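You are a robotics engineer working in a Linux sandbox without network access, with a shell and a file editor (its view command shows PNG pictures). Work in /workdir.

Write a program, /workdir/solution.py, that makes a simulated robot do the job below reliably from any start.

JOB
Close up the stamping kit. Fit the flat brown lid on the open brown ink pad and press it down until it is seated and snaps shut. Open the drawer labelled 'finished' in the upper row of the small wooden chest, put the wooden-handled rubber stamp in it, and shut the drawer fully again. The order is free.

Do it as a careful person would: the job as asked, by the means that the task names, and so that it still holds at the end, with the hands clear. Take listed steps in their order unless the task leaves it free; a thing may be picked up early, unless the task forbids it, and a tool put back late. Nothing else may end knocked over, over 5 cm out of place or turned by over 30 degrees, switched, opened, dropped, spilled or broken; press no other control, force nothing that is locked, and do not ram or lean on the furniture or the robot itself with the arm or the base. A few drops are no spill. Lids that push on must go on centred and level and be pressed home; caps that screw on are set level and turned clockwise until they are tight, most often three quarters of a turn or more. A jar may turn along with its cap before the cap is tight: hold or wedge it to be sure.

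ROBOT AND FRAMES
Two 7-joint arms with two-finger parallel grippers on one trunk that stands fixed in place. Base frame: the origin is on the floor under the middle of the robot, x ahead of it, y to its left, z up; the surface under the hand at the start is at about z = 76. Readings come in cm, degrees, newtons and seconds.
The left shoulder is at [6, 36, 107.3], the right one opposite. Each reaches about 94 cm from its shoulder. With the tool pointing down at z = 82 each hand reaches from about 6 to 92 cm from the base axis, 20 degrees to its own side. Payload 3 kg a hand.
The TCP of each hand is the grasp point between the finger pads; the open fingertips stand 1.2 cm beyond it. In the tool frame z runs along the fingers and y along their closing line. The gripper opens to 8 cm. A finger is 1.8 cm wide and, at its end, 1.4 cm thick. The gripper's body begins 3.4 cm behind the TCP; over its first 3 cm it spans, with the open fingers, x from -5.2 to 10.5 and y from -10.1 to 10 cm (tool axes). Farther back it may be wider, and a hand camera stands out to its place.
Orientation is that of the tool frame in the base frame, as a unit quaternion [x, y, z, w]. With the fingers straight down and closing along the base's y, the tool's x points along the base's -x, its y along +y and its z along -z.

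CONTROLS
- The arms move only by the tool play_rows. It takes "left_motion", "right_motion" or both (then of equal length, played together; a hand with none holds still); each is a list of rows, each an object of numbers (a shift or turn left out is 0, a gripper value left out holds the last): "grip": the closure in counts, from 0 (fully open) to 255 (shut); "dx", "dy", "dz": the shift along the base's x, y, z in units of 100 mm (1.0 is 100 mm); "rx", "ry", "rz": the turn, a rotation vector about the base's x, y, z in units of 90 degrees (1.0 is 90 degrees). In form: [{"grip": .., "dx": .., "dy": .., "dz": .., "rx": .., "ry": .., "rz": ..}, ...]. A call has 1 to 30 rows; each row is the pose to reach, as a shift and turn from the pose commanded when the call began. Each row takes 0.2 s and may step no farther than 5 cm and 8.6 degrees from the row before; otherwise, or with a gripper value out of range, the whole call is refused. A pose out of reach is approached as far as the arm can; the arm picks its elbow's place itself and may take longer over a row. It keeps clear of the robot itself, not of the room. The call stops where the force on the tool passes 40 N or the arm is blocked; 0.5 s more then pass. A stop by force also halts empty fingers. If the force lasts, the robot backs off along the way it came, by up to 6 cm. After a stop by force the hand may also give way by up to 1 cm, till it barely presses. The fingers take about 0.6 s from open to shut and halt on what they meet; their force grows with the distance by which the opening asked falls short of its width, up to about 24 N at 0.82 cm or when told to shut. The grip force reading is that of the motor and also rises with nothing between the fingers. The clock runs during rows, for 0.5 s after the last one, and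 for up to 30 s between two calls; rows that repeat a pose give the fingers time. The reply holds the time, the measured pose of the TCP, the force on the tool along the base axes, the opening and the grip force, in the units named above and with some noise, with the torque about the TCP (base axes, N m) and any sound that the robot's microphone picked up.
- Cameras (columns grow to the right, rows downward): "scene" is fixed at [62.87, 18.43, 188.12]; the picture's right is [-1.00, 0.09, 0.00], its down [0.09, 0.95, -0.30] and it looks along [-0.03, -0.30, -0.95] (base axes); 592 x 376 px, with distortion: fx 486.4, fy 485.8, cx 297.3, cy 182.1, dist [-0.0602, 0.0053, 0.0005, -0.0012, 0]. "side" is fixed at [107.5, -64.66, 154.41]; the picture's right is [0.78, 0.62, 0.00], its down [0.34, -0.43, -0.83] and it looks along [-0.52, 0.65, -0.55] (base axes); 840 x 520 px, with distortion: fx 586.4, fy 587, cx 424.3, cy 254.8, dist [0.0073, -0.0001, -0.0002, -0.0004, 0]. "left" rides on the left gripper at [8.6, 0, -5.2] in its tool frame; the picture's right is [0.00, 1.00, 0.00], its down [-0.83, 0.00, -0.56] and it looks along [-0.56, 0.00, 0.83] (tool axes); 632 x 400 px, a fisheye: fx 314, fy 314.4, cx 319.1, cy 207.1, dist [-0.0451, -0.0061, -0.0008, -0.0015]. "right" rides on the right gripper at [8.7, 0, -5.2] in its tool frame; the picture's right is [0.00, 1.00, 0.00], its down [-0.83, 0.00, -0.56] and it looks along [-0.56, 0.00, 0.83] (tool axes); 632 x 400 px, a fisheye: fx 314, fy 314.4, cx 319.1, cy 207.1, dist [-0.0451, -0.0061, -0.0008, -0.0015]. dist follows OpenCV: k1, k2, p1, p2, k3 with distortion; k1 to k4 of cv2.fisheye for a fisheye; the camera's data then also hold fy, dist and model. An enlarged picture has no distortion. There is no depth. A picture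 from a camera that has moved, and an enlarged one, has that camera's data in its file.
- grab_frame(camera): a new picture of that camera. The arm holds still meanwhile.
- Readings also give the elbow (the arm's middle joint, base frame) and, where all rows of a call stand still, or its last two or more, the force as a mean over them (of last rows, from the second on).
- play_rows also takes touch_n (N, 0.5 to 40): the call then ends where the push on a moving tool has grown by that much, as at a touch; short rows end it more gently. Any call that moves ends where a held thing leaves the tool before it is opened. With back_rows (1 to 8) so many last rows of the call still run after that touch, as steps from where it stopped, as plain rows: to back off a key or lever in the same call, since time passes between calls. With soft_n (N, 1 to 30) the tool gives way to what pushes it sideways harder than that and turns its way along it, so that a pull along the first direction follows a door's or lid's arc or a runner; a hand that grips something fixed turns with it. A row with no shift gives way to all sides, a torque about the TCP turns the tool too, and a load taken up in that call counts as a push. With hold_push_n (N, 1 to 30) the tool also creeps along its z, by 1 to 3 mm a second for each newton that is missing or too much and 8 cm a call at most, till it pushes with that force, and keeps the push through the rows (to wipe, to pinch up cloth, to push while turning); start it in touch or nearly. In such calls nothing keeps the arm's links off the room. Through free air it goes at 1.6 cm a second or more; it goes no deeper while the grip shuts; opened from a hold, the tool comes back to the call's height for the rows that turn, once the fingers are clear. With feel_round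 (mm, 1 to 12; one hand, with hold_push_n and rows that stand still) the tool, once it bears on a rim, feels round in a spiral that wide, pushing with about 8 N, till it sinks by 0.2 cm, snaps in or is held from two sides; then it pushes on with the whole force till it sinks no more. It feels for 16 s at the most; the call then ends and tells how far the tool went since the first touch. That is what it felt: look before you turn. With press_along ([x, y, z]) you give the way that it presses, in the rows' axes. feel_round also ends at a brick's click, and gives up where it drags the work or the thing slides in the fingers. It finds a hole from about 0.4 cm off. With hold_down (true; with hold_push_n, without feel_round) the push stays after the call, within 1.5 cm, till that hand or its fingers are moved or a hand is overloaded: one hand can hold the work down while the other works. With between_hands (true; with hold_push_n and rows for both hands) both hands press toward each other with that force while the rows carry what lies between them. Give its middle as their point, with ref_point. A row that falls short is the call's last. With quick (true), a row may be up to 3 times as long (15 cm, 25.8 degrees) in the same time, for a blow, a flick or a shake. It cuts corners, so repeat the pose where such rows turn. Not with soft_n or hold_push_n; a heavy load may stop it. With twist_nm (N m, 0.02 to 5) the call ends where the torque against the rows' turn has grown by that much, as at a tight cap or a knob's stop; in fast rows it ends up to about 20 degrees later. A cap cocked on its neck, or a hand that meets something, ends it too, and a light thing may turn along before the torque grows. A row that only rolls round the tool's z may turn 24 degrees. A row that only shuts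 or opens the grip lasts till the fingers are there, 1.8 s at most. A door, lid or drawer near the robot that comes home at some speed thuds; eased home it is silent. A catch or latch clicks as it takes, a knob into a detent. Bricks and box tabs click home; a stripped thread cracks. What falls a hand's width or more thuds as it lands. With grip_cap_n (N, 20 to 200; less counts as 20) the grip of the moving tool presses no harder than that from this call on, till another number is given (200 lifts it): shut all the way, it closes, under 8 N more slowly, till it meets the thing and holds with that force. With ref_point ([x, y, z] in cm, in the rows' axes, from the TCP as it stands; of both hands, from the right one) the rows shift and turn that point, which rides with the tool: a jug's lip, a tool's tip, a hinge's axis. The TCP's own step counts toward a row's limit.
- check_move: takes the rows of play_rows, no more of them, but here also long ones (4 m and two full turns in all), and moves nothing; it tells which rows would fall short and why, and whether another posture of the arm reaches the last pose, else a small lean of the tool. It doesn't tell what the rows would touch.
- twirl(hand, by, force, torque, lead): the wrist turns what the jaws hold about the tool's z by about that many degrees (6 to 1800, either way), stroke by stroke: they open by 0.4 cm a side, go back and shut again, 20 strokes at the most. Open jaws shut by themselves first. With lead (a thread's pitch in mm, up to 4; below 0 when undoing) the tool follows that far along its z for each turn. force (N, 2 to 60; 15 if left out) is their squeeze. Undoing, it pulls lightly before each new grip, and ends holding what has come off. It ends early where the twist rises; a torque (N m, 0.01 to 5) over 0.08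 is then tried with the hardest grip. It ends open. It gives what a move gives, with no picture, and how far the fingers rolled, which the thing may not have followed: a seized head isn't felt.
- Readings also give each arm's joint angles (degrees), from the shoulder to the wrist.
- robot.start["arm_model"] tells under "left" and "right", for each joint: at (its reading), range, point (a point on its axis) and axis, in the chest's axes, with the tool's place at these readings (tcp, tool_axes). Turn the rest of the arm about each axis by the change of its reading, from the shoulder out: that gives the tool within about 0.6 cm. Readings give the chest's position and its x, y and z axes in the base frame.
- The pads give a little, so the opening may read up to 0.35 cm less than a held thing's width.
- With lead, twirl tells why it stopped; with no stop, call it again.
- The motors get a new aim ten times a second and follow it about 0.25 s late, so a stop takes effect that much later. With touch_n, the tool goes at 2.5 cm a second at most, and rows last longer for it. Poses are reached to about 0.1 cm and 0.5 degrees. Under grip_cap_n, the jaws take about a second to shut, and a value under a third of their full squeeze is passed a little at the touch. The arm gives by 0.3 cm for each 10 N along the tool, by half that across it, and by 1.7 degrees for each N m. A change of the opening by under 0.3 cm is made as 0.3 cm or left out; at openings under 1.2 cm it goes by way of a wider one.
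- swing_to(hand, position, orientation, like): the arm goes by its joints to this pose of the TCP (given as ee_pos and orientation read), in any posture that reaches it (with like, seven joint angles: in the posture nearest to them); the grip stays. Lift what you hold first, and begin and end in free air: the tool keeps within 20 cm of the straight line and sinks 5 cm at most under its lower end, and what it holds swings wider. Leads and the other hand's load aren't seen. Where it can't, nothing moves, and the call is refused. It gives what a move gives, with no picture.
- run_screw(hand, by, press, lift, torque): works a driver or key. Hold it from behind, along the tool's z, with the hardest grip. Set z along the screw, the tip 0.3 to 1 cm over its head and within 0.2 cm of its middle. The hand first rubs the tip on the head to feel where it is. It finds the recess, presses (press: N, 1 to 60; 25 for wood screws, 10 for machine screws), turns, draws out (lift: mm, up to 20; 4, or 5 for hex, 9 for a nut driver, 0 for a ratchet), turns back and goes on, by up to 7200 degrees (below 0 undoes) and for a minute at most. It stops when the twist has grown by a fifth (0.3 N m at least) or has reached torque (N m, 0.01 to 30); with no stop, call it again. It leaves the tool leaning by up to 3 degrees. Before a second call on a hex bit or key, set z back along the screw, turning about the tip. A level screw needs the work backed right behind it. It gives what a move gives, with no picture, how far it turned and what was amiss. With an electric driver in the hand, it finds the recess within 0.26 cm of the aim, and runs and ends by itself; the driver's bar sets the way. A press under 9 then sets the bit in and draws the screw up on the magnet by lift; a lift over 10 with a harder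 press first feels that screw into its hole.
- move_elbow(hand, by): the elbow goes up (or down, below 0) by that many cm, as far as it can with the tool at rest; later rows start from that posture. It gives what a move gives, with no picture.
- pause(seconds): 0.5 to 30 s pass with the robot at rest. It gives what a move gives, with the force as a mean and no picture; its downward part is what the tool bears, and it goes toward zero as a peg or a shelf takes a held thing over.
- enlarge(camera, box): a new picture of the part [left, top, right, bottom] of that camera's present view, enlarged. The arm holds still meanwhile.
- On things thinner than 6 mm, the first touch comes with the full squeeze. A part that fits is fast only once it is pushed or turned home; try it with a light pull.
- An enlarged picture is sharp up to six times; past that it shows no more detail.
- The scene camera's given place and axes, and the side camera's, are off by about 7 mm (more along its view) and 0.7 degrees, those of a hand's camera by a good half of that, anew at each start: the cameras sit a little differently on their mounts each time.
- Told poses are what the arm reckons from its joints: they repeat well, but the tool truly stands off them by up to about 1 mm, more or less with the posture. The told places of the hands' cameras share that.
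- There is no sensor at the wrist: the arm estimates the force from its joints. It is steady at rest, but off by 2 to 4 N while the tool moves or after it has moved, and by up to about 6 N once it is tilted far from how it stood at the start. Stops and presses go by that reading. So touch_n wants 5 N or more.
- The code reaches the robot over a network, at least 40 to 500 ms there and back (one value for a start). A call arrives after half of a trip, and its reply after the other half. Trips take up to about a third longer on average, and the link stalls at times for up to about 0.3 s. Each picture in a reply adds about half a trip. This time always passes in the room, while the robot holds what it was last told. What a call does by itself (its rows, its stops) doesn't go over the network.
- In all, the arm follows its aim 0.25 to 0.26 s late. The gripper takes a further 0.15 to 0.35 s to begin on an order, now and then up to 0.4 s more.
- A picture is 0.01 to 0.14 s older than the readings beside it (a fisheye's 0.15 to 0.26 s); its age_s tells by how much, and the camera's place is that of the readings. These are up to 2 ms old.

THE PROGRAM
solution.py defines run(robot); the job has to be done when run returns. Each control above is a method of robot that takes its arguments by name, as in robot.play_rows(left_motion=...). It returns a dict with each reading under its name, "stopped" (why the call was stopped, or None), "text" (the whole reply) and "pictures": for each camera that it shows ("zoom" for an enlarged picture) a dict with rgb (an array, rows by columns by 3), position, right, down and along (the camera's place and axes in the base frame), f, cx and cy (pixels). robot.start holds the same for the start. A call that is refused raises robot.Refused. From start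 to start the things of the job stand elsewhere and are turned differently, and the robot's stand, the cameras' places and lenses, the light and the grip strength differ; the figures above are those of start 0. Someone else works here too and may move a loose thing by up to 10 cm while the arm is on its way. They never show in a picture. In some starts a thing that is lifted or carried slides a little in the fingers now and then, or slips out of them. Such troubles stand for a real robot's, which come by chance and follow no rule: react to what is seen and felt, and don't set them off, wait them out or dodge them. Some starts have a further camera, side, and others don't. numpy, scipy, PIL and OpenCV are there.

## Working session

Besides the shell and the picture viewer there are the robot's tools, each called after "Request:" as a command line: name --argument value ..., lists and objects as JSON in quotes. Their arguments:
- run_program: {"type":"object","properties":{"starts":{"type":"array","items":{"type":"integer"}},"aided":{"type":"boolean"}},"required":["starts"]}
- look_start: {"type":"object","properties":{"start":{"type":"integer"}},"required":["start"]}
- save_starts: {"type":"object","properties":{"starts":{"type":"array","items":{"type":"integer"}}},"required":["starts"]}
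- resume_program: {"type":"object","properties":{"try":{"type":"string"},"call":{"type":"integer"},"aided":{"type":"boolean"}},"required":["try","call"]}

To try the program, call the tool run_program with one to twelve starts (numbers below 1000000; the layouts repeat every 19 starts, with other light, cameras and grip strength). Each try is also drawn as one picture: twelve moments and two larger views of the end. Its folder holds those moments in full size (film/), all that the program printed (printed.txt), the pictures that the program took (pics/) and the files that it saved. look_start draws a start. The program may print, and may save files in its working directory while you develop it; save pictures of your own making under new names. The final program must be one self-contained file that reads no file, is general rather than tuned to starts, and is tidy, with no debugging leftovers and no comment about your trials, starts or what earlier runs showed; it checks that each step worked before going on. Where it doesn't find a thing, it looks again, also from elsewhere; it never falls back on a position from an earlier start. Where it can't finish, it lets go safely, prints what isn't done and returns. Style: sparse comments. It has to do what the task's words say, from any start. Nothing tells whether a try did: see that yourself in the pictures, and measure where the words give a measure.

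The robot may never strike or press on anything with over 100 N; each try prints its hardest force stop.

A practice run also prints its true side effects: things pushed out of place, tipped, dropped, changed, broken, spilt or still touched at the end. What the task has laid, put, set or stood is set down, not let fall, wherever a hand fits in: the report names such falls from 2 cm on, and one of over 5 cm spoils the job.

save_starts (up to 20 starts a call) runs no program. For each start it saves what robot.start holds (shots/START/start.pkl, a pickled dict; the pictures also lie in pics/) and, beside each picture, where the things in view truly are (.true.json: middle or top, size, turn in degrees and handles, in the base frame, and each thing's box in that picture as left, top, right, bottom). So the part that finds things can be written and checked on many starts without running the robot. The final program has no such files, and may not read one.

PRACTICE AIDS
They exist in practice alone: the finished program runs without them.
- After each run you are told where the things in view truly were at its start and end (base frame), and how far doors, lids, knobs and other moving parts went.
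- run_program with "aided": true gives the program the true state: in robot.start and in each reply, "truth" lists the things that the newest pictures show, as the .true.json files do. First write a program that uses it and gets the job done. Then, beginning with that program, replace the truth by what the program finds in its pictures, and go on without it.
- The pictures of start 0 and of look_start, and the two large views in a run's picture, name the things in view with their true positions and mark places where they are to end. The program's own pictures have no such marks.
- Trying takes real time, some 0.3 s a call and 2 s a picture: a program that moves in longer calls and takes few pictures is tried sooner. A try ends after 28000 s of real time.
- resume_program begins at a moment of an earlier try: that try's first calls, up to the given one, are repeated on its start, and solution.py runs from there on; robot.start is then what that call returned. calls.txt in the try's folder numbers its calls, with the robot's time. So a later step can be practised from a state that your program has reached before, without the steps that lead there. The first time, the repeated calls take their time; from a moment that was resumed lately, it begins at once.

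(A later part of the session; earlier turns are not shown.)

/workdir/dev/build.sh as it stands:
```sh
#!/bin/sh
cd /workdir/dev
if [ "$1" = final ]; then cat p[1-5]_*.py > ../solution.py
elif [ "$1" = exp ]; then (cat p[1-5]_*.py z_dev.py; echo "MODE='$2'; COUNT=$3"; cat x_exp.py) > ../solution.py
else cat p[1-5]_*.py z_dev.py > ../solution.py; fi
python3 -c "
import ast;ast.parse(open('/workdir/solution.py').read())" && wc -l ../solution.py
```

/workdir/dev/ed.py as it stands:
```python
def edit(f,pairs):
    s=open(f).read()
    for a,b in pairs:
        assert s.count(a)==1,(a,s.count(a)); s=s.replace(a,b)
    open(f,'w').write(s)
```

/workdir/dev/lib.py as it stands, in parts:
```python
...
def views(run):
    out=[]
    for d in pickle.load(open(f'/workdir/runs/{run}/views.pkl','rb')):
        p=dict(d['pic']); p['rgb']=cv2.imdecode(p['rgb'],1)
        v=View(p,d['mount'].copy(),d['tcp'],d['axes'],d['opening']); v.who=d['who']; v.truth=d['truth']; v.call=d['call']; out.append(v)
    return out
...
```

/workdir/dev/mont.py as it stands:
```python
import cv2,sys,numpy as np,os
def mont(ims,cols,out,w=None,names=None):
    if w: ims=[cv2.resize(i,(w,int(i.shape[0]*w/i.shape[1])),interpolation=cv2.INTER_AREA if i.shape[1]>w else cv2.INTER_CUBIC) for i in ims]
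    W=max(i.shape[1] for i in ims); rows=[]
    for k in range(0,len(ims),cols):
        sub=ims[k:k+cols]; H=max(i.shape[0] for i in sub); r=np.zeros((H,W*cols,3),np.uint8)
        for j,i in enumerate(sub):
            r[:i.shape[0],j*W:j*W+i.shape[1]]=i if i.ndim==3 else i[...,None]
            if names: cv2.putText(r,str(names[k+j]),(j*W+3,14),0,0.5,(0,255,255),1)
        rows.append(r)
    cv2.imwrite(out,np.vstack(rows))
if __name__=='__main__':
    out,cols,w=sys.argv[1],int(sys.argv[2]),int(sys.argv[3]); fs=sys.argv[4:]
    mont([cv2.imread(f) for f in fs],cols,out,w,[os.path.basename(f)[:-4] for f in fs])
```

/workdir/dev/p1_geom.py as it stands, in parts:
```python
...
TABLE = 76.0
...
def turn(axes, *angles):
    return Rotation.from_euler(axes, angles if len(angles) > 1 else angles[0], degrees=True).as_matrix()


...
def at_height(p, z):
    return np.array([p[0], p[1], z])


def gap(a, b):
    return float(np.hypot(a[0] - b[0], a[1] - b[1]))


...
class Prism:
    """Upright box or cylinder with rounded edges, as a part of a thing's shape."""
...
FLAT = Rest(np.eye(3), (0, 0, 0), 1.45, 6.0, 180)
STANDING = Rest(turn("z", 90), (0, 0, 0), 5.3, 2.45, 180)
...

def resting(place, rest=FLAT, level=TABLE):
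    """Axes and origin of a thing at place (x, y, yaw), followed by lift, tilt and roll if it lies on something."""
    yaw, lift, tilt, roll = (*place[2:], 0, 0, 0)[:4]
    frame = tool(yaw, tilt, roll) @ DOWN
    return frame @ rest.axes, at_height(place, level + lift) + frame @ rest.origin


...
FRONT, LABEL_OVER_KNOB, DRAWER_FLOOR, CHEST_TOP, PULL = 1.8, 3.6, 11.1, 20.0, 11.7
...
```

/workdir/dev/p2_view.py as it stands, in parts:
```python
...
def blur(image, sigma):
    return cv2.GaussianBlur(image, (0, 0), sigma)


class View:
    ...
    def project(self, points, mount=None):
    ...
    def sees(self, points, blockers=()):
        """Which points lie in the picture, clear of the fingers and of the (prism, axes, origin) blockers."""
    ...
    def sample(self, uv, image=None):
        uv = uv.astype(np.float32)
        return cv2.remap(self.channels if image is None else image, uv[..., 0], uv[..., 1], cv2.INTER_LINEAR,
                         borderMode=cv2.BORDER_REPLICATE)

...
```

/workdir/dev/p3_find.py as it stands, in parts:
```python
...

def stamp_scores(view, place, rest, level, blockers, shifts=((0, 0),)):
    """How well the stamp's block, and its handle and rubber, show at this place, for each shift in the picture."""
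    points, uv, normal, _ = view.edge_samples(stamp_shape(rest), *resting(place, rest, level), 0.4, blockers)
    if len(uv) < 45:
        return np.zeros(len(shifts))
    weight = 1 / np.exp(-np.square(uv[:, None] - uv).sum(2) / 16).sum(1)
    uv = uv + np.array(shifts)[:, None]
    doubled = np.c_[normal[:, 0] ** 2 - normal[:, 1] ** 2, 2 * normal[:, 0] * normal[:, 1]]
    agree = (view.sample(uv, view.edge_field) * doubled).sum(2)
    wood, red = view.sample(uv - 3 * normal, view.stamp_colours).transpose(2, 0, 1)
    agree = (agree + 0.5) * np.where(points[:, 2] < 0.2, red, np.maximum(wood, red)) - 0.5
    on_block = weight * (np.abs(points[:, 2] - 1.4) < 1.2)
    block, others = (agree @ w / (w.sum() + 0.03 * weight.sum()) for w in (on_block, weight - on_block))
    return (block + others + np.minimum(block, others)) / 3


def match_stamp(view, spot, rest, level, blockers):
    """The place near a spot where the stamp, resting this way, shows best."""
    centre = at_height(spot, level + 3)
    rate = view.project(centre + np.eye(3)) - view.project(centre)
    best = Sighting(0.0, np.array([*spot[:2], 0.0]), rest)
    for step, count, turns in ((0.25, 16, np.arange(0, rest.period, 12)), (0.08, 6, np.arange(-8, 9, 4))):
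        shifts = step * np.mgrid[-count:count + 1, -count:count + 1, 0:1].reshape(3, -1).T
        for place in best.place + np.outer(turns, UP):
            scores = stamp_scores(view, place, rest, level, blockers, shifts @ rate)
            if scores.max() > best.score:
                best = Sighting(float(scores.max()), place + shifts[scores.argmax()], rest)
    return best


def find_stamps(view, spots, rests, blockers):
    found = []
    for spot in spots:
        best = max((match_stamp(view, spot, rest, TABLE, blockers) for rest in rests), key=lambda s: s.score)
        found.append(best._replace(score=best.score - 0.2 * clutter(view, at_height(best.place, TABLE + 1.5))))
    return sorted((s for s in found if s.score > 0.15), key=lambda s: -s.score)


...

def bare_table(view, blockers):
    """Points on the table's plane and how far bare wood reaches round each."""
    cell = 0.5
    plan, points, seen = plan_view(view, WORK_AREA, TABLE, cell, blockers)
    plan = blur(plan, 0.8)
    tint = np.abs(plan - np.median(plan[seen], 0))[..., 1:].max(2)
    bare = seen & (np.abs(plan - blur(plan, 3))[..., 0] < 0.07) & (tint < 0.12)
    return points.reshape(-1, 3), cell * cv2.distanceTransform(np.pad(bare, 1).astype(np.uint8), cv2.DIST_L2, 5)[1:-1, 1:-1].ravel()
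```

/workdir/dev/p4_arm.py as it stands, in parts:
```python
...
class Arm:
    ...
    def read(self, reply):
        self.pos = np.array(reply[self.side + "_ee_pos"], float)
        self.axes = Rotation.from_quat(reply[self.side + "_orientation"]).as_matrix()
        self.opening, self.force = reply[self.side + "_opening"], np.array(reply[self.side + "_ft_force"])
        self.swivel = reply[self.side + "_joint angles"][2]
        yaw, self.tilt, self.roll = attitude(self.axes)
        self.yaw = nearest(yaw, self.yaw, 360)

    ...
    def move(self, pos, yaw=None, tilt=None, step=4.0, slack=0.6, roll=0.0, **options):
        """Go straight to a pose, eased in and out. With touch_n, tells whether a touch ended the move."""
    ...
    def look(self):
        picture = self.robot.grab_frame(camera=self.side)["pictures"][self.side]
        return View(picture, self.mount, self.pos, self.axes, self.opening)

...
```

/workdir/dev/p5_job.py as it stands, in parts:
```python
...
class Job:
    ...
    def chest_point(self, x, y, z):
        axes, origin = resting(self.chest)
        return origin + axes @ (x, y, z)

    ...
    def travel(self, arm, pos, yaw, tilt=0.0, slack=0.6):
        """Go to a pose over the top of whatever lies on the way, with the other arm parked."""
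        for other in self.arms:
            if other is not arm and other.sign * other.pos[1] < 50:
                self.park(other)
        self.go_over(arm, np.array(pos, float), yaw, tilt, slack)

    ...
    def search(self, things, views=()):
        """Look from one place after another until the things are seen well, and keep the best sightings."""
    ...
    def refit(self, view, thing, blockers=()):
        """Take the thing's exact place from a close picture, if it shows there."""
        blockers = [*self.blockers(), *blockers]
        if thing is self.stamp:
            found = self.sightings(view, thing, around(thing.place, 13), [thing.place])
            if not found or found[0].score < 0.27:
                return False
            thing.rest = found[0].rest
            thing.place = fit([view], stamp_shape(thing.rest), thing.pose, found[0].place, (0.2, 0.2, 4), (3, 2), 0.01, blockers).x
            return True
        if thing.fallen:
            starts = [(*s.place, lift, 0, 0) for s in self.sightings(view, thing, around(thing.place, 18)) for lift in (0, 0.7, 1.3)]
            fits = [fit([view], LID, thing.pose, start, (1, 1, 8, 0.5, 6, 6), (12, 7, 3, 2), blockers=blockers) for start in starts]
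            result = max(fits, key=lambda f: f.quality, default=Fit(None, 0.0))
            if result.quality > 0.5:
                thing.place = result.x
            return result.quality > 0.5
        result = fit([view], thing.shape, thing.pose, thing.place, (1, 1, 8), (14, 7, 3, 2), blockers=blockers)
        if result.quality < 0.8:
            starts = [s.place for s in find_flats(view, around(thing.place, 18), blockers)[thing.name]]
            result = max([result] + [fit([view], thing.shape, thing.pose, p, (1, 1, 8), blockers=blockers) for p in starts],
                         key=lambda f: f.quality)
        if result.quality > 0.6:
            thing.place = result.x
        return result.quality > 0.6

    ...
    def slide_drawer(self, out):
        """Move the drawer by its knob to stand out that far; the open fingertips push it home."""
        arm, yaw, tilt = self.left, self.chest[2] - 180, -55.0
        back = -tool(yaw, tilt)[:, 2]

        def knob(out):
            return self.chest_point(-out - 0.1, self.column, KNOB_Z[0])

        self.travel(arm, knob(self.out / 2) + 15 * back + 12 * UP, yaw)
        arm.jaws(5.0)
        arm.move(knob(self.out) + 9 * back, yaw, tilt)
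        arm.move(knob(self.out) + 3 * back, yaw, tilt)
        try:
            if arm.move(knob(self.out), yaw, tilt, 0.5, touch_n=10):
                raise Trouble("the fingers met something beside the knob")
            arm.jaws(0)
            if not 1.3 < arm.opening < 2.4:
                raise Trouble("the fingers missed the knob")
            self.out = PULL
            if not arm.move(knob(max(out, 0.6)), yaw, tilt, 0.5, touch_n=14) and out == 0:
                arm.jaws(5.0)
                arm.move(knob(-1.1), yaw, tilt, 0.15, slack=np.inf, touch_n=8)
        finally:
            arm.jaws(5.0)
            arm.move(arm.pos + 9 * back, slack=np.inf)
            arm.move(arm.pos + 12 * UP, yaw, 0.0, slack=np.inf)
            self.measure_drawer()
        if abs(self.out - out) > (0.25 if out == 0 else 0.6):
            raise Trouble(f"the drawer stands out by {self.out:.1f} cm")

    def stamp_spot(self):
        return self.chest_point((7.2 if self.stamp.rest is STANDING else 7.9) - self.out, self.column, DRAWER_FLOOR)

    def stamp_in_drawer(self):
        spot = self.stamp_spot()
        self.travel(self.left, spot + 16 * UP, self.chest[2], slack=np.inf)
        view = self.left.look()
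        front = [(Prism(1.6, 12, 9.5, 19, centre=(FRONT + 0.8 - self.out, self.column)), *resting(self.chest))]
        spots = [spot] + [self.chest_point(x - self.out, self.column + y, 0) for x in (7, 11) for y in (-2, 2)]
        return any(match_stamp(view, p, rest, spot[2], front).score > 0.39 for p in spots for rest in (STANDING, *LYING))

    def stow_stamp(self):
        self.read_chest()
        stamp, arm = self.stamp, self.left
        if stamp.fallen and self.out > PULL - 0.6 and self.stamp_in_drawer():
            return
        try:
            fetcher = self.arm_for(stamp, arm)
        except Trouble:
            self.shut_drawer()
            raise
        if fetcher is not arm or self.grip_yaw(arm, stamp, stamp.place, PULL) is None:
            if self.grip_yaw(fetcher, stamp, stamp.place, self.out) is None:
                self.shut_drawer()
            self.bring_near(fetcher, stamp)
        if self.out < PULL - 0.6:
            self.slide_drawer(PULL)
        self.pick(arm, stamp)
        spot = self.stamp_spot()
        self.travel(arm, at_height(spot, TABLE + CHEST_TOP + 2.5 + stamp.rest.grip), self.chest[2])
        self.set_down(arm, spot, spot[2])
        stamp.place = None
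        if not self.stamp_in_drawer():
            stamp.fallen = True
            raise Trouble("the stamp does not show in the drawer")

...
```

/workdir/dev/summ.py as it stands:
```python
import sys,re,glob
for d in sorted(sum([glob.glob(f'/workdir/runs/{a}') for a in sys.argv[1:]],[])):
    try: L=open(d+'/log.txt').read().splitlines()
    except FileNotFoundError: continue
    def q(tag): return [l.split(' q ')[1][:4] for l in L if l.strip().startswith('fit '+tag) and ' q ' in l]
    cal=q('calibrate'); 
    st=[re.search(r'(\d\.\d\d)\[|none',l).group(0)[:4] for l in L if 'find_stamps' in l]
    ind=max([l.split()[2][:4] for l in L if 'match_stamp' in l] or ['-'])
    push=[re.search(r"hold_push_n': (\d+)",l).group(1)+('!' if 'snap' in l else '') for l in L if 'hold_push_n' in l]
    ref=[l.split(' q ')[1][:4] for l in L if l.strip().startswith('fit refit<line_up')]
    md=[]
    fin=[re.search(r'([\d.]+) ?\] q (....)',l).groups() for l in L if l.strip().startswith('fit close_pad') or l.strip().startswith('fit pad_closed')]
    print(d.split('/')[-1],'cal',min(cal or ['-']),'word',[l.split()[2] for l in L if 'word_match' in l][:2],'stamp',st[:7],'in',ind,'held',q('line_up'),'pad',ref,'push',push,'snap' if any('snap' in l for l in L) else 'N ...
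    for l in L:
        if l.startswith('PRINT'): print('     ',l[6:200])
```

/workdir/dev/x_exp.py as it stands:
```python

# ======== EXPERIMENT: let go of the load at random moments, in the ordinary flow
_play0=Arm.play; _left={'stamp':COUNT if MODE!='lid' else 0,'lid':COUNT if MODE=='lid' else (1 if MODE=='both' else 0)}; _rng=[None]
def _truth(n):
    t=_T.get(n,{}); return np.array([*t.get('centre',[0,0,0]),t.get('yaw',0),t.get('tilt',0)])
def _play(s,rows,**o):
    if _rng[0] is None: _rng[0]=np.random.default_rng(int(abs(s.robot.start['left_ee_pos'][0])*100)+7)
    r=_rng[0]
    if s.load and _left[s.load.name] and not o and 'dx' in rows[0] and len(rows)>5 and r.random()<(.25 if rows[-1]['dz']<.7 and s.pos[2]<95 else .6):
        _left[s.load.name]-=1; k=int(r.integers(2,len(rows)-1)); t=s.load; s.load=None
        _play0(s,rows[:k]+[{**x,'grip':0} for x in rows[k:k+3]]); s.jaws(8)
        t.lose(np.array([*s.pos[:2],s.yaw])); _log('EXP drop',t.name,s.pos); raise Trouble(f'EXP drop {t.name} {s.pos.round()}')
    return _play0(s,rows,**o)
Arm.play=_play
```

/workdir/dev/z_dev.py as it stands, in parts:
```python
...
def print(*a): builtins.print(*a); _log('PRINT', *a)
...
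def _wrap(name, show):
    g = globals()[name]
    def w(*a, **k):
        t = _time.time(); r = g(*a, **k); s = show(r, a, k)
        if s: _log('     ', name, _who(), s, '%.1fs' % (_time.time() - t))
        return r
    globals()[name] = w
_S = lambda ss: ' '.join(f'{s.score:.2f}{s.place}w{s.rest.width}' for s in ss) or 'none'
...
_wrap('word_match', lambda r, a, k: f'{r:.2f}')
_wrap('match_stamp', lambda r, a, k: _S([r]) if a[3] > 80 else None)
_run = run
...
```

View /workdir/tmp/a.png

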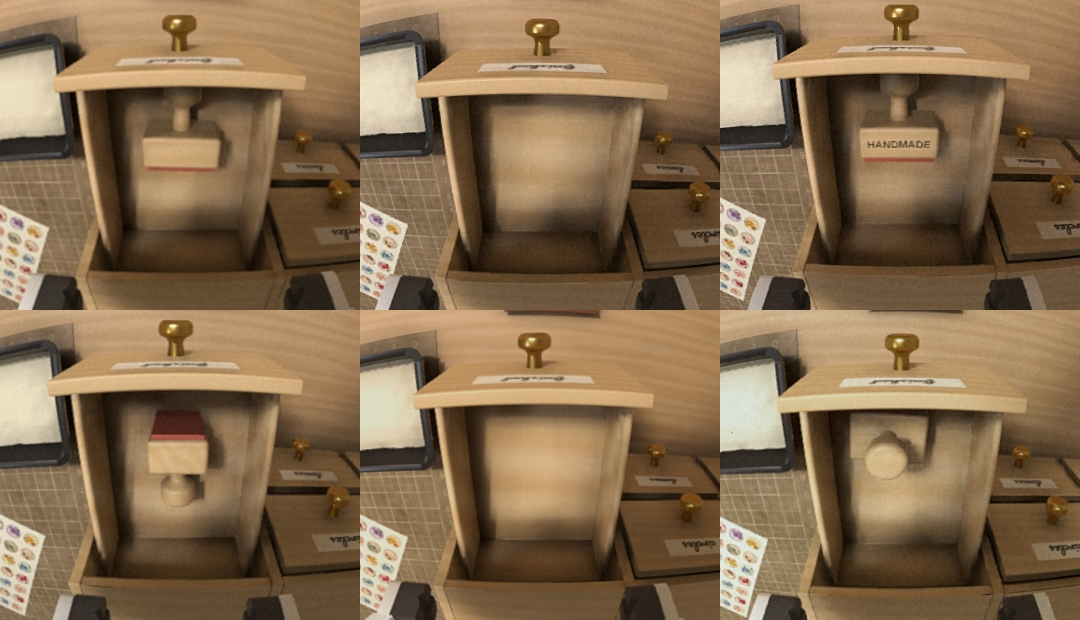

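```bash
cd /workdir; for r in 013_start5 013_start3 012_start12; do grep 'set_down<stow' runs/$r/log.txt | cut -c1-175; done; cd dev; cat > t31.py <<'E'
from lib import *
import re
def busy(v,axes,origin,col,out):
    x,y=np.meshgrid(np.arange(4.2,14.6,.1)-out,np.arange(-4,4,.1)+col)
    pts=np.dstack([x,y,np.full(x.shape,DRAWER_FLOOR)])@axes.T+origin
    front=[(Prism(2.6,12,9.5,19,centre=(FRONT+.8-out,col)),axes,origin)]
    seen=v.sees(pts,front); uv=v.project(pts)
    f=np.linalg.norm(v.sample(uv,blur(v.edge_field,1.5)),axis=2)[seen]
    g=v.channels[...,0]; d=np.abs(v.sample(uv,blur(g,1)-blur(g,3))[seen])
    return seen.mean(),np.percentile(f,95),np.mean(f>.5),np.percentile(d,97),np.median(d)
np.set_printoptions(precision=3)
for d in sorted(glob.glob('/workdir/runs/0*')):
    run=d.split('/')[-1]
    if run<'008' or not os.path.exists(d+'/views.pkl'): continue
    L=open(d+'/log.txt').read().splitlines()
    if not any('stamp_in_drawer' in l for l in L): continue
    V=views(run)
    ch=[l for l in L if l.strip().startswith('fit read_chest')]
    chest=np.array(re.search(r'\[(.*?)\]',ch[0]).group(1).split(),float)
    axes,origin=resting(chest)
    for i,v in enumerate(V):
        if 'stamp_in_drawer' in v.who:
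            t=v.truth.get('rubber stamp',{})
            out=7.2-((v.tcp-origin)@axes)[0]
            if abs(out-11.6)>.35: out+=.7
            print(run,i,'IN ' if t['centre'][2]>86 else 'OUT',t['tilt'],'%.1f'%out,np.array(busy(v,axes,origin,-12.8,out)),flush=True)
E
python3 t31.py > ../tmp/busy.txt; grep OUT ../tmp/busy.txt; grep IN ../tmp/busy.txt | sort -t'[' -k2.7 | head -8; grep -c IN ../tmp/busy.txt
```

```text
#126 t348 set_down<stow_stamp l [68.1   8.8  91.77] yaw -0.5 z [ 0. -0.] F [-0.3 -0.8 -1.4] op 4.95 34.9 q [26, 32, -2, 96, 2, 52, 22] {'touch_n': 8}  
#127 t349 set_down<stow_stamp l [68.07  8.87 91.25] yaw -0.5 z [0. 0.] F [-0.3 -1.  -0.8] op 4.95 34.8 q [26, 32, -2, 97, 1, 51, 22] {'touch_n': 8}  
#128 t352 set_down<stow_stamp l [68.11  8.87 90.51] yaw -0.5 z [0. 0.] F [ 0.4 -1.  -0.6] op 4.95 34.9 q [26, 33, -2, 97, 1, 50, 22] {'touch_n': 6} row 11 (left hand): TOUCH 
#130 t357 set_down<stow_stamp l [67.99  8.92 98.49] yaw -0.5 z [ 0.01 -0.  ] F [-0.9  0.3 -1. ] op 6.15 0.0 q [26, 27, -2, 94, 1, 58, 22]   
#118 t289 set_down<stow_stamp l [68.34 13.46 91.73] yaw 0.6 z [0. 0.] F [-0.8 -0.6  1.4] op 4.93 35.8 q [35, 31, -17, 100, 11, 51, 14] {'touch_n': 8}  
#119 t291 set_down<stow_stamp l [68.46 13.5  91.34] yaw 0.6 z [0. 0.] F [-0.2 -0.2  1.1] op 4.93 35.6 q [35, 31, -17, 100, 11, 50, 14] {'touch_n': 8}  
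#120 t293 set_down<stow_stamp l [68.4  13.43 90.52] yaw 0.6 z [0. 0.] F [ 0.4 -0.5  1.7] op 4.93 35.9 q [34, 32, -16, 100, 11, 50, 14] {'touch_n': 6} row 10 (left hand): TOUCH
#122 t298 set_down<stow_stamp l [68.38 13.5  98.51] yaw 0.6 z [0. 0.] F [-0.1 -0.5  0.1] op 6.14 0.1 q [35, 26, -17, 98, 9, 58, 15]   
#100 t236 set_down<stow_stamp l [73.16  3.93 93.22] yaw -0.1 z [-0. -0.] F [0.7 0.8 1.8] op 3.44 21.0 q [30, 44, -7, 74, 5, 62, 23] {'touch_n': 8}  
#101 t238 set_down<stow_stamp l [73.03  3.88 92.72] yaw -0.6 z [-0. -0.] F [2.7 1.1 2. ] op 3.44 21.6 q [30, 44, -7, 74, 5, 62, 22] {'touch_n': 8}  
#102 t240 set_down<stow_stamp l [73.08  3.88 92.37] yaw -0.6 z [-0. -0.] F [0.5 0.4 2.3] op 3.44 20.6 q [30, 44, -7, 74, 5, 62, 22] {'touch_n': 6} row 7 (left hand): TOUCH 
#104 t244 set_down<stow_stamp l [ 73.04   3.87 100.32] yaw -0.6 z [-0. -0.] F [ 1.1 -0.3 -0.7] op 4.64 0.2 q [30, 40, -7, 70, 5, 70, 23]   
009_start110 14 OUT 84 11.7 [0.712 0.645 0.065 0.056 0.004]
012_start101 14 OUT 0 11.7 [0.721 0.642 0.071 0.052 0.005]
012_start111 26 OUT 0 11.7 [0.712 0.721 0.079 0.065 0.005]
012_start114 22 OUT 0 11.6 [0.731 0.513 0.052 0.044 0.005]
012_start114 26 OUT 3 11.7 [0.731 0.529 0.054 0.042 0.005]
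012_start114 29 OUT 3 11.7 [0.731 0.555 0.057 0.045 0.005]
012_start12 22 OUT 90 11.7 [0.702 0.698 0.09  0.061 0.005]
013_start1 22 OUT 0 11.7 [0.692 0.666 0.066 0.045 0.004]
013_start1 25 OUT 0 11.7 [0.692 0.646 0.064 0.047 0.004]
013_start15 14 OUT 0 11.9 [0.692 0.587 0.062 0.048 0.004]
013_start15 17 OUT 0 11.9 [0.692 0.672 0.07  0.047 0.004]
013_start15 21 OUT 0 11.9 [0.692 0.69  0.075 0.053 0.005]
013_start3 14 OUT 90 11.7 [0.721 0.584 0.062 0.046 0.005]
013_start4 14 OUT 0 11.8 [0.692 0.658 0.077 0.051 0.004]
013_start4 17 OUT 0 11.8 [0.692 0.66  0.079 0.051 0.004]
013_start4 20 OUT 0 11.7 [0.683 0.694 0.083 0.057 0.004]
013_start5 14 OUT 90 11.7 [0.731 0.614 0.065 0.051 0.005]
013_start5 18 OUT 90 11.7 [0.769 0.57  0.06  0.047 0.004]
013_start5 26 OUT 90 11.7 [0.769 0.619 0.066 0.053 0.005]
013_start5 29 OUT 90 11.6 [0.769 0.611 0.065 0.052 0.005]
013_start9 14 OUT 90 11.8 [0.692 0.687 0.08  0.062 0.004]
013_start9 18 OUT 0 11.8 [0.731 0.703 0.082 0.061 0.004]
013_start9 22 OUT 0 11.8 [0.692 0.686 0.081 0.062 0.004]
008_start17 25 IN  0 11.6 [0.702 0.852 0.314 0.087 0.011]
009_start108 14 IN  0 11.7 [0.731 0.856 0.313 0.092 0.012]
012_start112 22 IN  0 11.7 [0.702 0.857 0.314 0.102 0.013]
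013_start7 14 IN  0 11.8 [0.702 0.858 0.267 0.113 0.011]
009_start102 14 IN  0 11.8 [0.712 0.859 0.296 0.082 0.011]
008_start18 22 IN  0 11.8 [0.692 0.86  0.357 0.096 0.012]
012_start114 35 IN  0 11.7 [0.731 0.861 0.314 0.101 0.013]
009_start101 14 IN  0 11.8 [0.712 0.861 0.344 0.129 0.013]
43
```

```bash
cd /workdir/dev; sed -i 's/np.arange(4.2,14.6,.1)/np.arange(4.2,13.3,.1)/' t31.py; python3 t31.py > ../tmp/busy.txt; python3 - <<'E'
import re,numpy as np
for tag in ('OUT','IN '):
    a=np.array([re.search(r'\[(.*)\]',l).group(1).split() for l in open('/workdir/tmp/busy.txt') if tag in l],float)
    print(tag,len(a),a.min(0),a.max(0))
E
```

```text
OUT 23 [0.641 0.479 0.046 0.04  0.004] [0.739 0.742 0.089 0.067 0.005]
IN  43 [0.641 0.86  0.306 0.09  0.012] [0.739 0.951 0.454 0.16  0.028]
```

```bash
cd /workdir/dev; cat > t32.py <<'E'
from lib import *
import re
ims=[]
for run,i in [('013_start9',14),('012_start12',22),('013_start5',50)]:
    L=open(f'/workdir/runs/{run}/log.txt').read().splitlines(); v=views(run)[i]
    chest=np.array(re.search(r'\[(.*?)\]',[l for l in L if l.strip().startswith('fit read_chest')][0]).group(1).split(),float)
    axes,origin=resting(chest); out=11.7
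    x,y=np.meshgrid(np.arange(2,17,.05)-out,np.arange(-6,6,.05)-12.8,indexing='ij')
    pts=np.dstack([x,y,np.full(x.shape,DRAWER_FLOOR)])@axes.T+origin
    front=[(Prism(2.6,12,9.5,19,centre=(FRONT+.8-out,-12.8)),axes,origin)]
    seen=v.sees(pts,front); uv=v.project(pts)
    f=np.linalg.norm(v.sample(uv,blur(v.edge_field,1.5)),axis=2)
    a=v.sample(uv,v.rgb[...,::-1].copy()); a[~seen]//=2
    b=np.dstack([f*255]*3).astype(np.uint8)
    for im in (a,b): cv2.rectangle(im,(40,44),(200,252),(0,255,0),1)
    ims+=[a,b]
cv2.imwrite('/workdir/tmp/a.png',np.hstack(ims))
E
python3 t32.py
```

```text
(no output)
```

View /workdir/tmp/a.png

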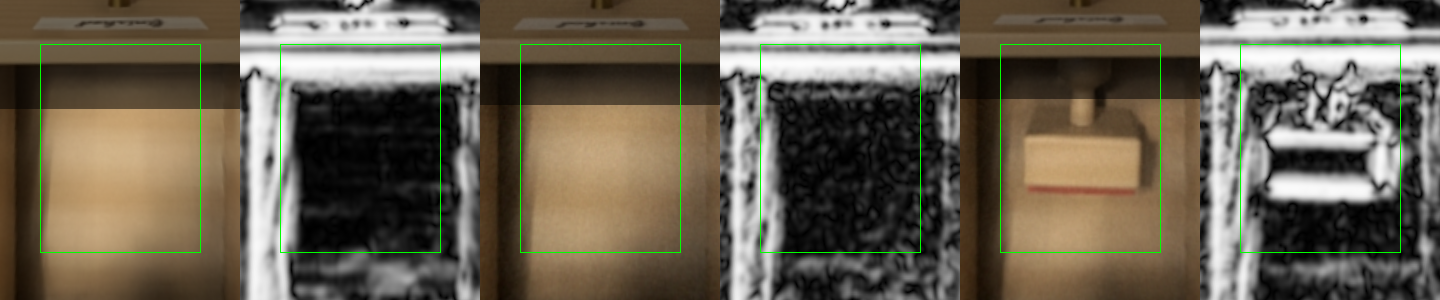

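```bash
cd /workdir/dev; python3 - <<'E'
from ed import edit
edit('p3_find.py',[('''def bare_table(view, blockers):''','''def floor_edges(view, corner, axes):
    """The share of a drawer floor's middle that shows sharp edges; bare wood has next to none."""
    points = corner + np.mgrid[6:14:0.1, -3:3:0.1, 0:1].reshape(3, 80, -1).T @ axes.T
    return float(np.mean(np.linalg.norm(view.sample(view.project(points), blur(view.edge_field, 1.5)), axis=2) > 0.6))


def bare_table(view, blockers):''')])
s=open('t31.py').read().replace("np.array(busy(v,axes,origin,-12.8,out))","np.array([floor_edges(v,origin+axes@(-out,-12.8,DRAWER_FLOOR),axes)])")
open('t31.py','w').write(s)
E
python3 t31.py > ../tmp/busy.txt; python3 - <<'E'
import re,numpy as np
for tag in ('OUT','IN '):
    a=np.array([re.search(r'\[(.*)\]',l).group(1).split() for l in open('/workdir/tmp/busy.txt') if tag in l],float)
    print(tag,len(a),np.sort(a[:,0])[[0,1,2,-3,-2,-1]])
E
```

```text
OUT 23 [0.    0.    0.    0.035 0.041 0.046]
IN  43 [0.253 0.29  0.297 0.366 0.369 0.389]
```

```bash
cd /workdir/dev; python3 - <<'E'
from ed import edit
edit('p3_find.py',[
("np.mgrid[6:14:0.1, -3:3:0.1, 0:1].reshape(3, 80, -1).T @ axes.T","np.mgrid[6:14:80j, -2.8:2.8:56j, 0:1][..., 0].T @ axes.T"),
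("def stamp_scores(view, place, rest, level, blockers, shifts=((0, 0),)):","def stamp_scores(view, place, rest, blockers, shifts):"),
("*resting(place, rest, level), 0.4, blockers)","*resting(place, rest), 0.4, blockers)"),
("uv = uv + np.array(shifts)[:, None]","uv = uv + shifts[:, None]"),
("def match_stamp(view, spot, rest, level, blockers):","def match_stamp(view, spot, rest, blockers):"),
("centre = at_height(spot, level + 3)","centre = at_height(spot, TABLE + 3)"),
("stamp_scores(view, place, rest, level, blockers, shifts @ rate)","stamp_scores(view, place, rest, blockers, shifts @ rate)"),
("match_stamp(view, spot, rest, TABLE, blockers)","match_stamp(view, spot, rest, blockers)"),
])
edit('p1_geom.py',[("def resting(place, rest=FLAT, level=TABLE):","def resting(place, rest=FLAT):"),("at_height(place, level + lift)","at_height(place, TABLE + lift)")])
s=open('p5_job.py').read()
a=s.index("    def stamp_spot(self):"); b=s.index("    def stow_stamp(self):")
s=s[:a]+'''    def in_drawer(self, depth, height=0.0):
        return self.chest_point(depth - self.out, self.column, DRAWER_FLOOR + height)

    def stamp_in_drawer(self):
        self.travel(self.left, self.in_drawer(7.2, 16), self.chest[2], slack=np.inf)
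        return floor_edges(self.left.look(), self.in_drawer(0), turn("z", self.chest[2])) > 0.1

'''+s[b:]
open('p5_job.py','w').write(s)
edit('p5_job.py',[("spot = self.stamp_spot()","spot = self.in_drawer(7.2 if stamp.rest is STANDING else 7.9)"),
("arm.move(knob(-1.1), yaw, tilt, 0.15, slack=np.inf, touch_n=8)","arm.move(knob(-0.8), yaw, tilt, 0.08, slack=np.inf, touch_n=8)"),
("knob(max(out, 0.6))","knob(max(out, 0.5))")])
edit('z_dev.py',[("_wrap('match_stamp', lambda r, a, k: _S([r]) if a[3] > 80 else None)","_wrap('floor_edges', lambda r, a, k: f'{r:.2f}')")])
edit('summ.py',[("if 'match_stamp' in l]","if 'floor_edges' in l]")])
E
cd ..; for f in runs/01[123]*/log.txt; do awk -v f=$f '/grab_frame/{w=$3} /find_stamps sightings<refit/{ if ($0 ~ /^[^w]*w[^w]*w[^w]*w[35]\./ || 1) {split($0,a,"]w"); if (a[2] ~ /^[35]/) print f, w, $3}}' $f; done | cut -c6- | sed 's/\[.*//; s/.log.txt//' | tr '\n' ';'
```

```text
011_start1 inspect<pick 0.62;011_start1 inspect<pick 0.81;011_start1 pick<_run 0.78;011_start1 inspect<pick 0.54;011_start1 inspect<pick 0.33;011_start1 inspect<pick 0.45;011_start13 inspect<pick 0.53;011_start13 inspect<pick 0.66;011_start13 pick<_run 0.41;011_start5 inspect<pick 0.68;011_start5 inspect<pick 0.66;011_start5 pick<_run 0.63;011_start5 pick<_run 0.54;011_start5 inspect<pick 0.32;011_start5 pick<_run 0.57;011_start5 inspect<pick 0.31;011_start5 pick<_run 0.63;011_start5 inspect<pick 0.30;011_start5 inspect<pick 0.24;011_start5 pick<_run 0.58;011_start9 inspect<pick 0.61;011_start9 inspect<pick 0.62;011_start9 pick<_run 0.67;011_start9 inspect<pick 0.68;011_start9 inspect<pick 0.72;011_start9 pick<_run 0.74;011_start9 inspect<pick 0.52;011_start9 inspect<pick 0.41;011_start9 inspect<pick 0.32;011_start9 inspect<pick 0.41;011_start9 inspect<pick 0.44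;011_start9 inspect<pick 0.39;011_start9 pick<_run 0.56;011_start9 inspect<pick 0.33;011_start9 inspect<pick 0.25;012_start12 inspect<pick 0.51;012_start12 inspect<pick 0.40;012_start12 pick<stow_stamp 0.40;013_start3 inspect<pick 0.41;013_start3 pick<stow_stamp 0.28;013_start5 inspect<pick 0.52;013_start5 inspect<pick 0.46;013_start5 pick<stow_stamp 0.47;013_start5 inspect<pick 0.44;013_start5 pick<stow_stamp 0.35;013_start5 inspect<pick 0.51;013_start5 pick<stow_stamp 0.39;013_start5 inspect<pick 0.24;013_start9 inspect<pick 0.47;013_start9 inspect<pick 0.54;013_start9 pick<stow_stamp 0.42;
```

```bash
cd /workdir/dev; python3 - <<'E'
from ed import edit
edit('p5_job.py',[("if not found or found[0].score < 0.27:","if not found or found[0].score < (0.2 if gap(found[0].place, thing.place) < 0.3 else 0.27):")])
E
./build.sh exp both 2
```

```text
1157 ../solution.py
```

Request:
run_program --starts '[2,6,8,10,11,17,18,100,102,103]' --aided true

```text
start 2: the program ran to its end; ended at 290 s after 138 calls; force stops 0; side effects: none; picture: runs/014_start2/film.png
truly, at the start (base frame, cm): dye ink pad middle [36.6, 14.4, 76.6], turned 39.0 degrees; finished drawer middle [80.1, 13.7, 89.1], slid to 0.0 (shut 0.0, open 12.0); rubber stamp middle [34.3, -24.2, 78.9], turned -15.0 degrees
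truly, at the end (base frame, cm): dye ink pad middle [36.7, 14.4, 76.6], turned 39.0 degrees; finished drawer middle [80.2, 13.7, 89.1], slid to -0.0 (shut 0.0, open 12.0); rubber stamp middle [78.8, 13.8, 88.9], turned 90.0 degrees
truly, parts that move: finished drawer slides from 0 (shut) to 120 (open) mm: 0 at the start, 0 to 116.3 on the way, -0 at the end; circles drawer slides from 0 (shut) to 120 (open) mm: 0 at the start, 0 to 0 on the way, 0 at the end; rings drawer slides from 0 (shut) to 120 (open) mm: 0 at the start, 0 to 0 on the way, 0 at the end; magnets drawer slides from 0 (shut) to 120 (open) mm: 0 at the start, 0 to 0.1 on the way, 0.1 at the end; domes drawer slides from 0 (shut) to 120 (open) mm: 0 at the start, 0 to 0 on the way, 0 at the end; caps drawer slides from 0 (shut) to 120 (open) mm: 0 at the start, 0 to 0 on the way, 0 at the end
putting the stamp in the drawer: EXP drop stamp [52. -4. 86.]
putting the stamp in the drawer: EXP drop stamp [47. -4. 84.]

start 6: the program ran to its end; ended at 487 s after 222 calls; force stops 0; side effects: none; picture: runs/014_start6/film.png
truly, at the start (base frame, cm): dye ink pad middle [46.7, 12.2, 76.6], turned -163.0 degrees; finished drawer middle [85.1, 13.7, 89.1], slid to 0.0 (shut 0.0, open 12.0); rubber stamp middle [48.1, -18.4, 78.9], turned 135.0 degrees; finished drawer tray top [86.4, 13.7, 87.1], turned -90.0 degrees
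truly, at the end (base frame, cm): dye ink pad middle [46.8, 12.1, 76.6], turned -163.0 degrees; finished drawer middle [85.5, 13.6, 89.1], slid to -0.0 (shut 0.0, open 12.0); rubber stamp middle [90.5, 13.4, 90.1], turned -89.0 degrees
truly, parts that move: finished drawer slides from 0 (shut) to 120 (open) mm: 0 at the start, 0 to 117.6 on the way, -0 at the end; circles drawer slides from 0 (shut) to 120 (open) mm: 0 at the start, 0 to 0 on the way, 0 at the end; magnets drawer slides from 0 (shut) to 120 (open) mm: 0 at the start, 0 to 0 on the way, 0 at the end; domes drawer slides from 0 (shut) to 120 (open) mm: 0 at the start, 0 to 0 on the way, 0 at the end; rings drawer slides from 0 (shut) to 120 (open) mm: 0 at the start, 0 to 0.2 on the way, 0.2 at the end; caps drawer slides from 0 (shut) to 120 (open) mm: 0 at the start, 0 to 0.2 on the way, 0.2 at the end
putting the stamp in the drawer: EXP drop stamp [58. -5. 98.]
putting the stamp in the drawer: EXP drop stamp [ 67.   6. 104.]
closing the ink pad: EXP drop lid [60. 15. 82.]

start 8: the program ran to its end; ended at 346 s after 149 calls; force stops 0; side effects: none; picture: runs/014_start8/film.png
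truly, at the start (base frame, cm): dye ink pad middle [47.1, -14.4, 76.6], turned -140.0 degrees; finished drawer middle [85.1, 3.7, 89.1], slid to 0.0 (shut 0.0, open 12.0); rubber stamp middle [57.2, -6.6, 78.9], turned 114.0 degrees
truly, at the end (base frame, cm): dye ink pad middle [47.2, -14.4, 76.6], turned -141.0 degrees; finished drawer middle [85.1, 3.7, 89.1], slid to -0.0 (shut 0.0, open 12.0); rubber stamp middle [84.3, 3.7, 90.1], turned 91.0 degrees
truly, parts that move: finished drawer slides from 0 (shut) to 120 (open) mm: 0 at the start, 0 to 116.9 on the way, -0 at the end; circles drawer slides from 0 (shut) to 120 (open) mm: 0 at the start, 0 to 0 on the way, 0 at the end; rings drawer slides from 0 (shut) to 120 (open) mm: 0 at the start, 0 to 0.1 on the way, 0.1 at the end; magnets drawer slides from 0 (shut) to 120 (open) mm: 0 at the start, 0 to 0 on the way, 0 at the end; domes drawer slides from 0 (shut) to 120 (open) mm: 0 at the start, 0 to 0 on the way, 0 at the end; caps drawer slides from 0 (shut) to 120 (open) mm: 0 at the start, 0 to 0.1 on the way, 0.1 at the end
putting the stamp in the drawer: EXP drop stamp [57. -7. 86.]
putting the stamp in the drawer: the stamp is no longer between the fingers
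putting the stamp in the drawer: EXP drop stamp [ 51.  -4. 103.]

start 10: the program ran to its end; ended at 301 s after 134 calls; force stops 0; side effects: none; picture: runs/014_start10/film.png
truly, at the start (base frame, cm): dye ink pad middle [44.5, -12.5, 76.6], turned 26.0 degrees; finished drawer middle [85.1, 13.7, 89.1], slid to 0.0 (shut 0.0, open 12.0); rubber stamp middle [52.8, 0.7, 78.9], turned -120.0 degrees
truly, at the end (base frame, cm): dye ink pad middle [44.5, -12.6, 76.6], turned 26.0 degrees; finished drawer middle [85.1, 13.7, 89.1], slid to -0.0 (shut 0.0, open 12.0); rubber stamp middle [85.7, 13.6, 89.6], turned -180.0 degrees
truly, parts that move: finished drawer slides from 0 (shut) to 120 (open) mm: 0 at the start, 0 to 116.8 on the way, -0 at the end; circles drawer slides from 0 (shut) to 120 (open) mm: 0 at the start, 0 to 0 on the way, 0 at the end; magnets drawer slides from 0 (shut) to 120 (open) mm: 0 at the start, 0 to 0 on the way, 0 at the end; domes drawer slides from 0 (shut) to 120 (open) mm: 0 at the start, 0 to 0 on the way, 0 at the end; rings drawer slides from 0 (shut) to 120 (open) mm: 0 at the start, 0 to 0.2 on the way, 0.2 at the end; caps drawer slides from 0 (shut) to 120 (open) mm: 0 at the start, 0 to 0.2 on the way, 0.2 at the end
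putting the stamp in the drawer: EXP drop stamp [ 53.   1. 103.]
putting the stamp in the drawer: EXP drop stamp [52.  0. 86.]

start 11: the program ran to its end; ended at 276 s after 135 calls; force stops 0; side effects: none; picture: runs/014_start11/film.png
truly, at the start (base frame, cm): dye ink pad middle [36.0, 1.6, 76.6], turned 167.0 degrees; finished drawer middle [80.1, 8.7, 89.1], slid to 0.0 (shut 0.0, open 12.0); rubber stamp middle [39.9, -14.6, 78.9], turned -1.0 degrees
truly, at the end (base frame, cm): dye ink pad middle [36.0, 1.6, 76.6], turned 167.0 degrees; finished drawer middle [80.2, 8.7, 89.1], slid to -0.0 (shut 0.0, open 12.0); rubber stamp middle [85.8, 6.5, 90.1], turned 95.0 degrees
truly, parts that move: finished drawer slides from 0 (shut) to 120 (open) mm: 0 at the start, 0 to 117.1 on the way, -0 at the end; circles drawer slides from 0 (shut) to 120 (open) mm: 0 at the start, 0 to 0 on the way, 0 at the end; rings drawer slides from 0 (shut) to 120 (open) mm: 0 at the start, 0 to 0 on the way, 0 at the end; magnets drawer slides from 0 (shut) to 120 (open) mm: 0 at the start, 0 to 0.1 on the way, 0.1 at the end; domes drawer slides from 0 (shut) to 120 (open) mm: 0 at the start, 0 to 0 on the way, 0 at the end; caps drawer slides from 0 (shut) to 120 (open) mm: 0 at the start, 0 to 0 on the way, 0 at the end
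putting the stamp in the drawer: EXP drop stamp [ 40. -14.  86.]
putting the stamp in the drawer: EXP drop stamp [ 50.  -6. 104.]

start 17: the program ran to its end; ended at 318 s after 151 calls; force stops 0; side effects: none; picture: runs/014_start17/film.png
truly, at the start (base frame, cm): dye ink pad middle [50.5, -6.4, 76.6], turned -54.0 degrees; finished drawer middle [85.1, 3.7, 89.1], slid to 0.0 (shut 0.0, open 12.0); rubber stamp middle [49.6, -32.6, 78.9], turned -89.0 degrees
truly, at the end (base frame, cm): dye ink pad middle [50.6, -6.4, 76.6], turned -54.0 degrees; finished drawer middle [85.1, 3.7, 89.1], slid to -0.0 (shut 0.0, open 12.0); rubber stamp middle [85.8, 3.7, 89.6], turned -179.0 degrees; finished drawer tray top [86.4, 3.7, 87.1], turned -90.0 degrees
truly, parts that move: finished drawer slides from 0 (shut) to 120 (open) mm: 0 at the start, 0 to 116.5 on the way, -0 at the end; circles drawer slides from 0 (shut) to 120 (open) mm: 0 at the start, 0 to 0 on the way, 0 at the end; rings drawer slides from 0 (shut) to 120 (open) mm: 0 at the start, 0 to 0 on the way, 0 at the end; magnets drawer slides from 0 (shut) to 120 (open) mm: 0 at the start, 0 to 0 on the way, 0 at the end; domes drawer slides from 0 (shut) to 120 (open) mm: 0 at the start, 0 to 0 on the way, 0 at the end; caps drawer slides from 0 (shut) to 120 (open) mm: 0 at the start, 0 to 0 on the way, 0 at the end
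putting the stamp in the drawer: EXP drop stamp [ 49. -16.  86.]
putting the stamp in the drawer: EXP drop stamp [ 56. -13.  86.]

start 18: the program ran to its end; ended at 697 s after 299 calls; force stops 0; side effects: none; picture: runs/014_start18/film.png
truly, at the start (base frame, cm): dye ink pad middle [56.1, 7.7, 76.6], turned -110.0 degrees; finished drawer middle [90.1, 3.7, 89.1], slid to 0.0 (shut 0.0, open 12.0); rubber stamp middle [50.3, -36.9, 78.9], turned -145.0 degrees
truly, at the end (base frame, cm): dye ink pad middle [56.1, 7.7, 76.6], turned -111.0 degrees; finished drawer middle [90.2, 3.6, 89.1], slid to -0.0 (shut 0.0, open 12.0); rubber stamp middle [89.8, 3.5, 89.3], turned 1.0 degrees
truly, parts that move: finished drawer slides from 0 (shut) to 120 (open) mm: 0 at the start, 0 to 117.4 on the way, -0 at the end; magnets drawer slides from 0 (shut) to 120 (open) mm: 0 at the start, 0 to 0 on the way, 0 at the end; circles drawer slides from 0 (shut) to 120 (open) mm: 0 at the start, 0 to 0 on the way, 0 at the end; domes drawer slides from 0 (shut) to 120 (open) mm: 0 at the start, 0 to 0 on the way, 0 at the end; rings drawer slides from 0 (shut) to 120 (open) mm: 0 at the start, 0 to 0.2 on the way, 0.2 at the end; caps drawer slides from 0 (shut) to 120 (open) mm: 0 at the start, 0 to 0.1 on the way, 0.1 at the end; punch lever turns from 0 (shut) to 14 (open) degrees: -0 at the start, -0 to -0 on the way, -0 at the end
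putting the stamp in the drawer: the stamp is no longer between the fingers
putting the stamp in the drawer: EXP drop stamp [ 49. -44.  86.]
putting the stamp in the drawer: the stamp was not where it had been seen
putting the stamp in the drawer: the stamp was not where it had been seen
putting the stamp in the drawer: EXP drop stamp [57. -5. 86.]
closing the ink pad: EXP drop lid [65.  5. 82.]
closing the ink pad: the left arm was stopped: stopped in row 15 (left hand): the held thing left the tool; the commanded pose is now the measured one

start 100: the program ran to its end; ended at 295 s after 136 calls; force stops 0; side effects: none; picture: runs/014_start100/film.png
truly, at the start (base frame, cm): dye ink pad middle [41.0, -7.1, 76.6], turned 75.0 degrees; finished drawer middle [80.1, 8.7, 89.1], slid to 0.0 (shut 0.0, open 12.0); rubber stamp middle [40.5, -20.9, 78.9], turned -90.0 degrees; finished drawer tray top [81.4, 8.7, 87.1], turned -90.0 degrees
truly, at the end (base frame, cm): dye ink pad middle [41.0, -7.1, 76.6], turned 75.0 degrees; finished drawer middle [80.1, 8.7, 89.1], slid to -0.0 (shut 0.0, open 12.0); rubber stamp middle [79.2, 8.8, 90.1], turned -90.0 degrees
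truly, parts that move: finished drawer slides from 0 (shut) to 120 (open) mm: 0 at the start, 0 to 117.5 on the way, -0 at the end; circles drawer slides from 0 (shut) to 120 (open) mm: 0 at the start, 0 to 0 on the way, 0 at the end; rings drawer slides from 0 (shut) to 120 (open) mm: 0 at the start, 0 to 0 on the way, 0 at the end; magnets drawer slides from 0 (shut) to 120 (open) mm: 0 at the start, 0 to 0.1 on the way, 0.1 at the end; domes drawer slides from 0 (shut) to 120 (open) mm: 0 at the start, 0 to 0 on the way, 0 at the end; caps drawer slides from 0 (shut) to 120 (open) mm: 0 at the start, 0 to 0 on the way, 0 at the end
putting the stamp in the drawer: EXP drop stamp [51. -9. 86.]
putting the stamp in the drawer: EXP drop stamp [ 52.  -8. 104.]

start 102: the program ran to its end; ended at 370 s after 169 calls; force stops 0; side effects: none; picture: runs/014_start102/film.png
truly, at the start (base frame, cm): dye ink pad middle [55.8, -8.9, 76.6], turned 116.0 degrees; finished drawer middle [90.1, 3.7, 89.1], slid to 0.0 (shut 0.0, open 12.0); rubber stamp middle [44.6, -25.8, 78.9], turned 158.0 degrees
truly, at the end (base frame, cm): dye ink pad middle [55.7, -8.9, 76.6], turned 116.0 degrees; finished drawer middle [90.1, 3.7, 89.1], slid to -0.0 (shut 0.0, open 12.0); rubber stamp middle [89.1, 3.6, 90.1], turned -104.0 degrees
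truly, parts that move: finished drawer slides from 0 (shut) to 120 (open) mm: 0 at the start, 0 to 117.2 on the way, -0 at the end; magnets drawer slides from 0 (shut) to 120 (open) mm: 0 at the start, 0 to 0 on the way, 0 at the end; circles drawer slides from 0 (shut) to 120 (open) mm: 0 at the start, 0 to 0 on the way, 0 at the end; domes drawer slides from 0 (shut) to 120 (open) mm: 0 at the start, 0 to 0 on the way, 0 at the end; rings drawer slides from 0 (shut) to 120 (open) mm: 0 at the start, 0 to 0 on the way, 0 at the end; caps drawer slides from 0 (shut) to 120 (open) mm: 0 at the start, 0 to 0 on the way, 0 at the end
putting the stamp in the drawer: EXP drop stamp [ 55. -17.  86.]
putting the stamp in the drawer: EXP drop stamp [ 61. -11. 104.]
closing the ink pad: EXP drop lid [65.  5. 82.]

start 103: the program ran to its end; ended at 753 s after 302 calls; force stops 0; side effects: stamp was dropped, not set down; picture: runs/014_start103/film.png
truly, at the start (base frame, cm): dye ink pad middle [47.1, -14.4, 76.6], turned -140.0 degrees; finished drawer middle [85.1, 3.7, 89.1], slid to 0.0 (shut 0.0, open 12.0); rubber stamp middle [57.2, -6.6, 78.9], turned 114.0 degrees; circles drawer middle [85.1, 16.5, 89.1], slid to 0.0 (shut 0.0, open 12.0)
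truly, at the end (base frame, cm): dye ink pad middle [47.1, -14.5, 76.6], turned -141.0 degrees; finished drawer middle [85.1, 3.7, 89.1], slid to -0.0 (shut 0.0, open 12.0); rubber stamp middle [84.3, 3.8, 90.1], turned -85.0 degrees
truly, parts that move: finished drawer slides from 0 (shut) to 120 (open) mm: 0 at the start, 0 to 116.7 on the way, -0 at the end; circles drawer slides from 0 (shut) to 120 (open) mm: 0 at the start, 0 to 0 on the way, 0 at the end; rings drawer slides from 0 (shut) to 120 (open) mm: 0 at the start, 0 to 0 on the way, 0 at the end; magnets drawer slides from 0 (shut) to 120 (open) mm: 0 at the start, 0 to 0 on the way, 0 at the end; domes drawer slides from 0 (shut) to 120 (open) mm: 0 at the start, 0 to 0 on the way, 0 at the end; caps drawer slides from 0 (shut) to 120 (open) mm: 0 at the start, 0 to 0 on the way, 0 at the end
putting the stamp in the drawer: EXP drop stamp [ 71.   4. 104.]
putting the stamp in the drawer: the stamp was out of the left hand's way
putting the stamp in the drawer: EXP drop stamp [ 64.   4. 104.]
putting the stamp in the drawer: the stamp found no footing
putting the stamp in the drawer: the stamp slipped out of the fingers
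closing the ink pad: EXP drop lid [60.  5. 82.]
```

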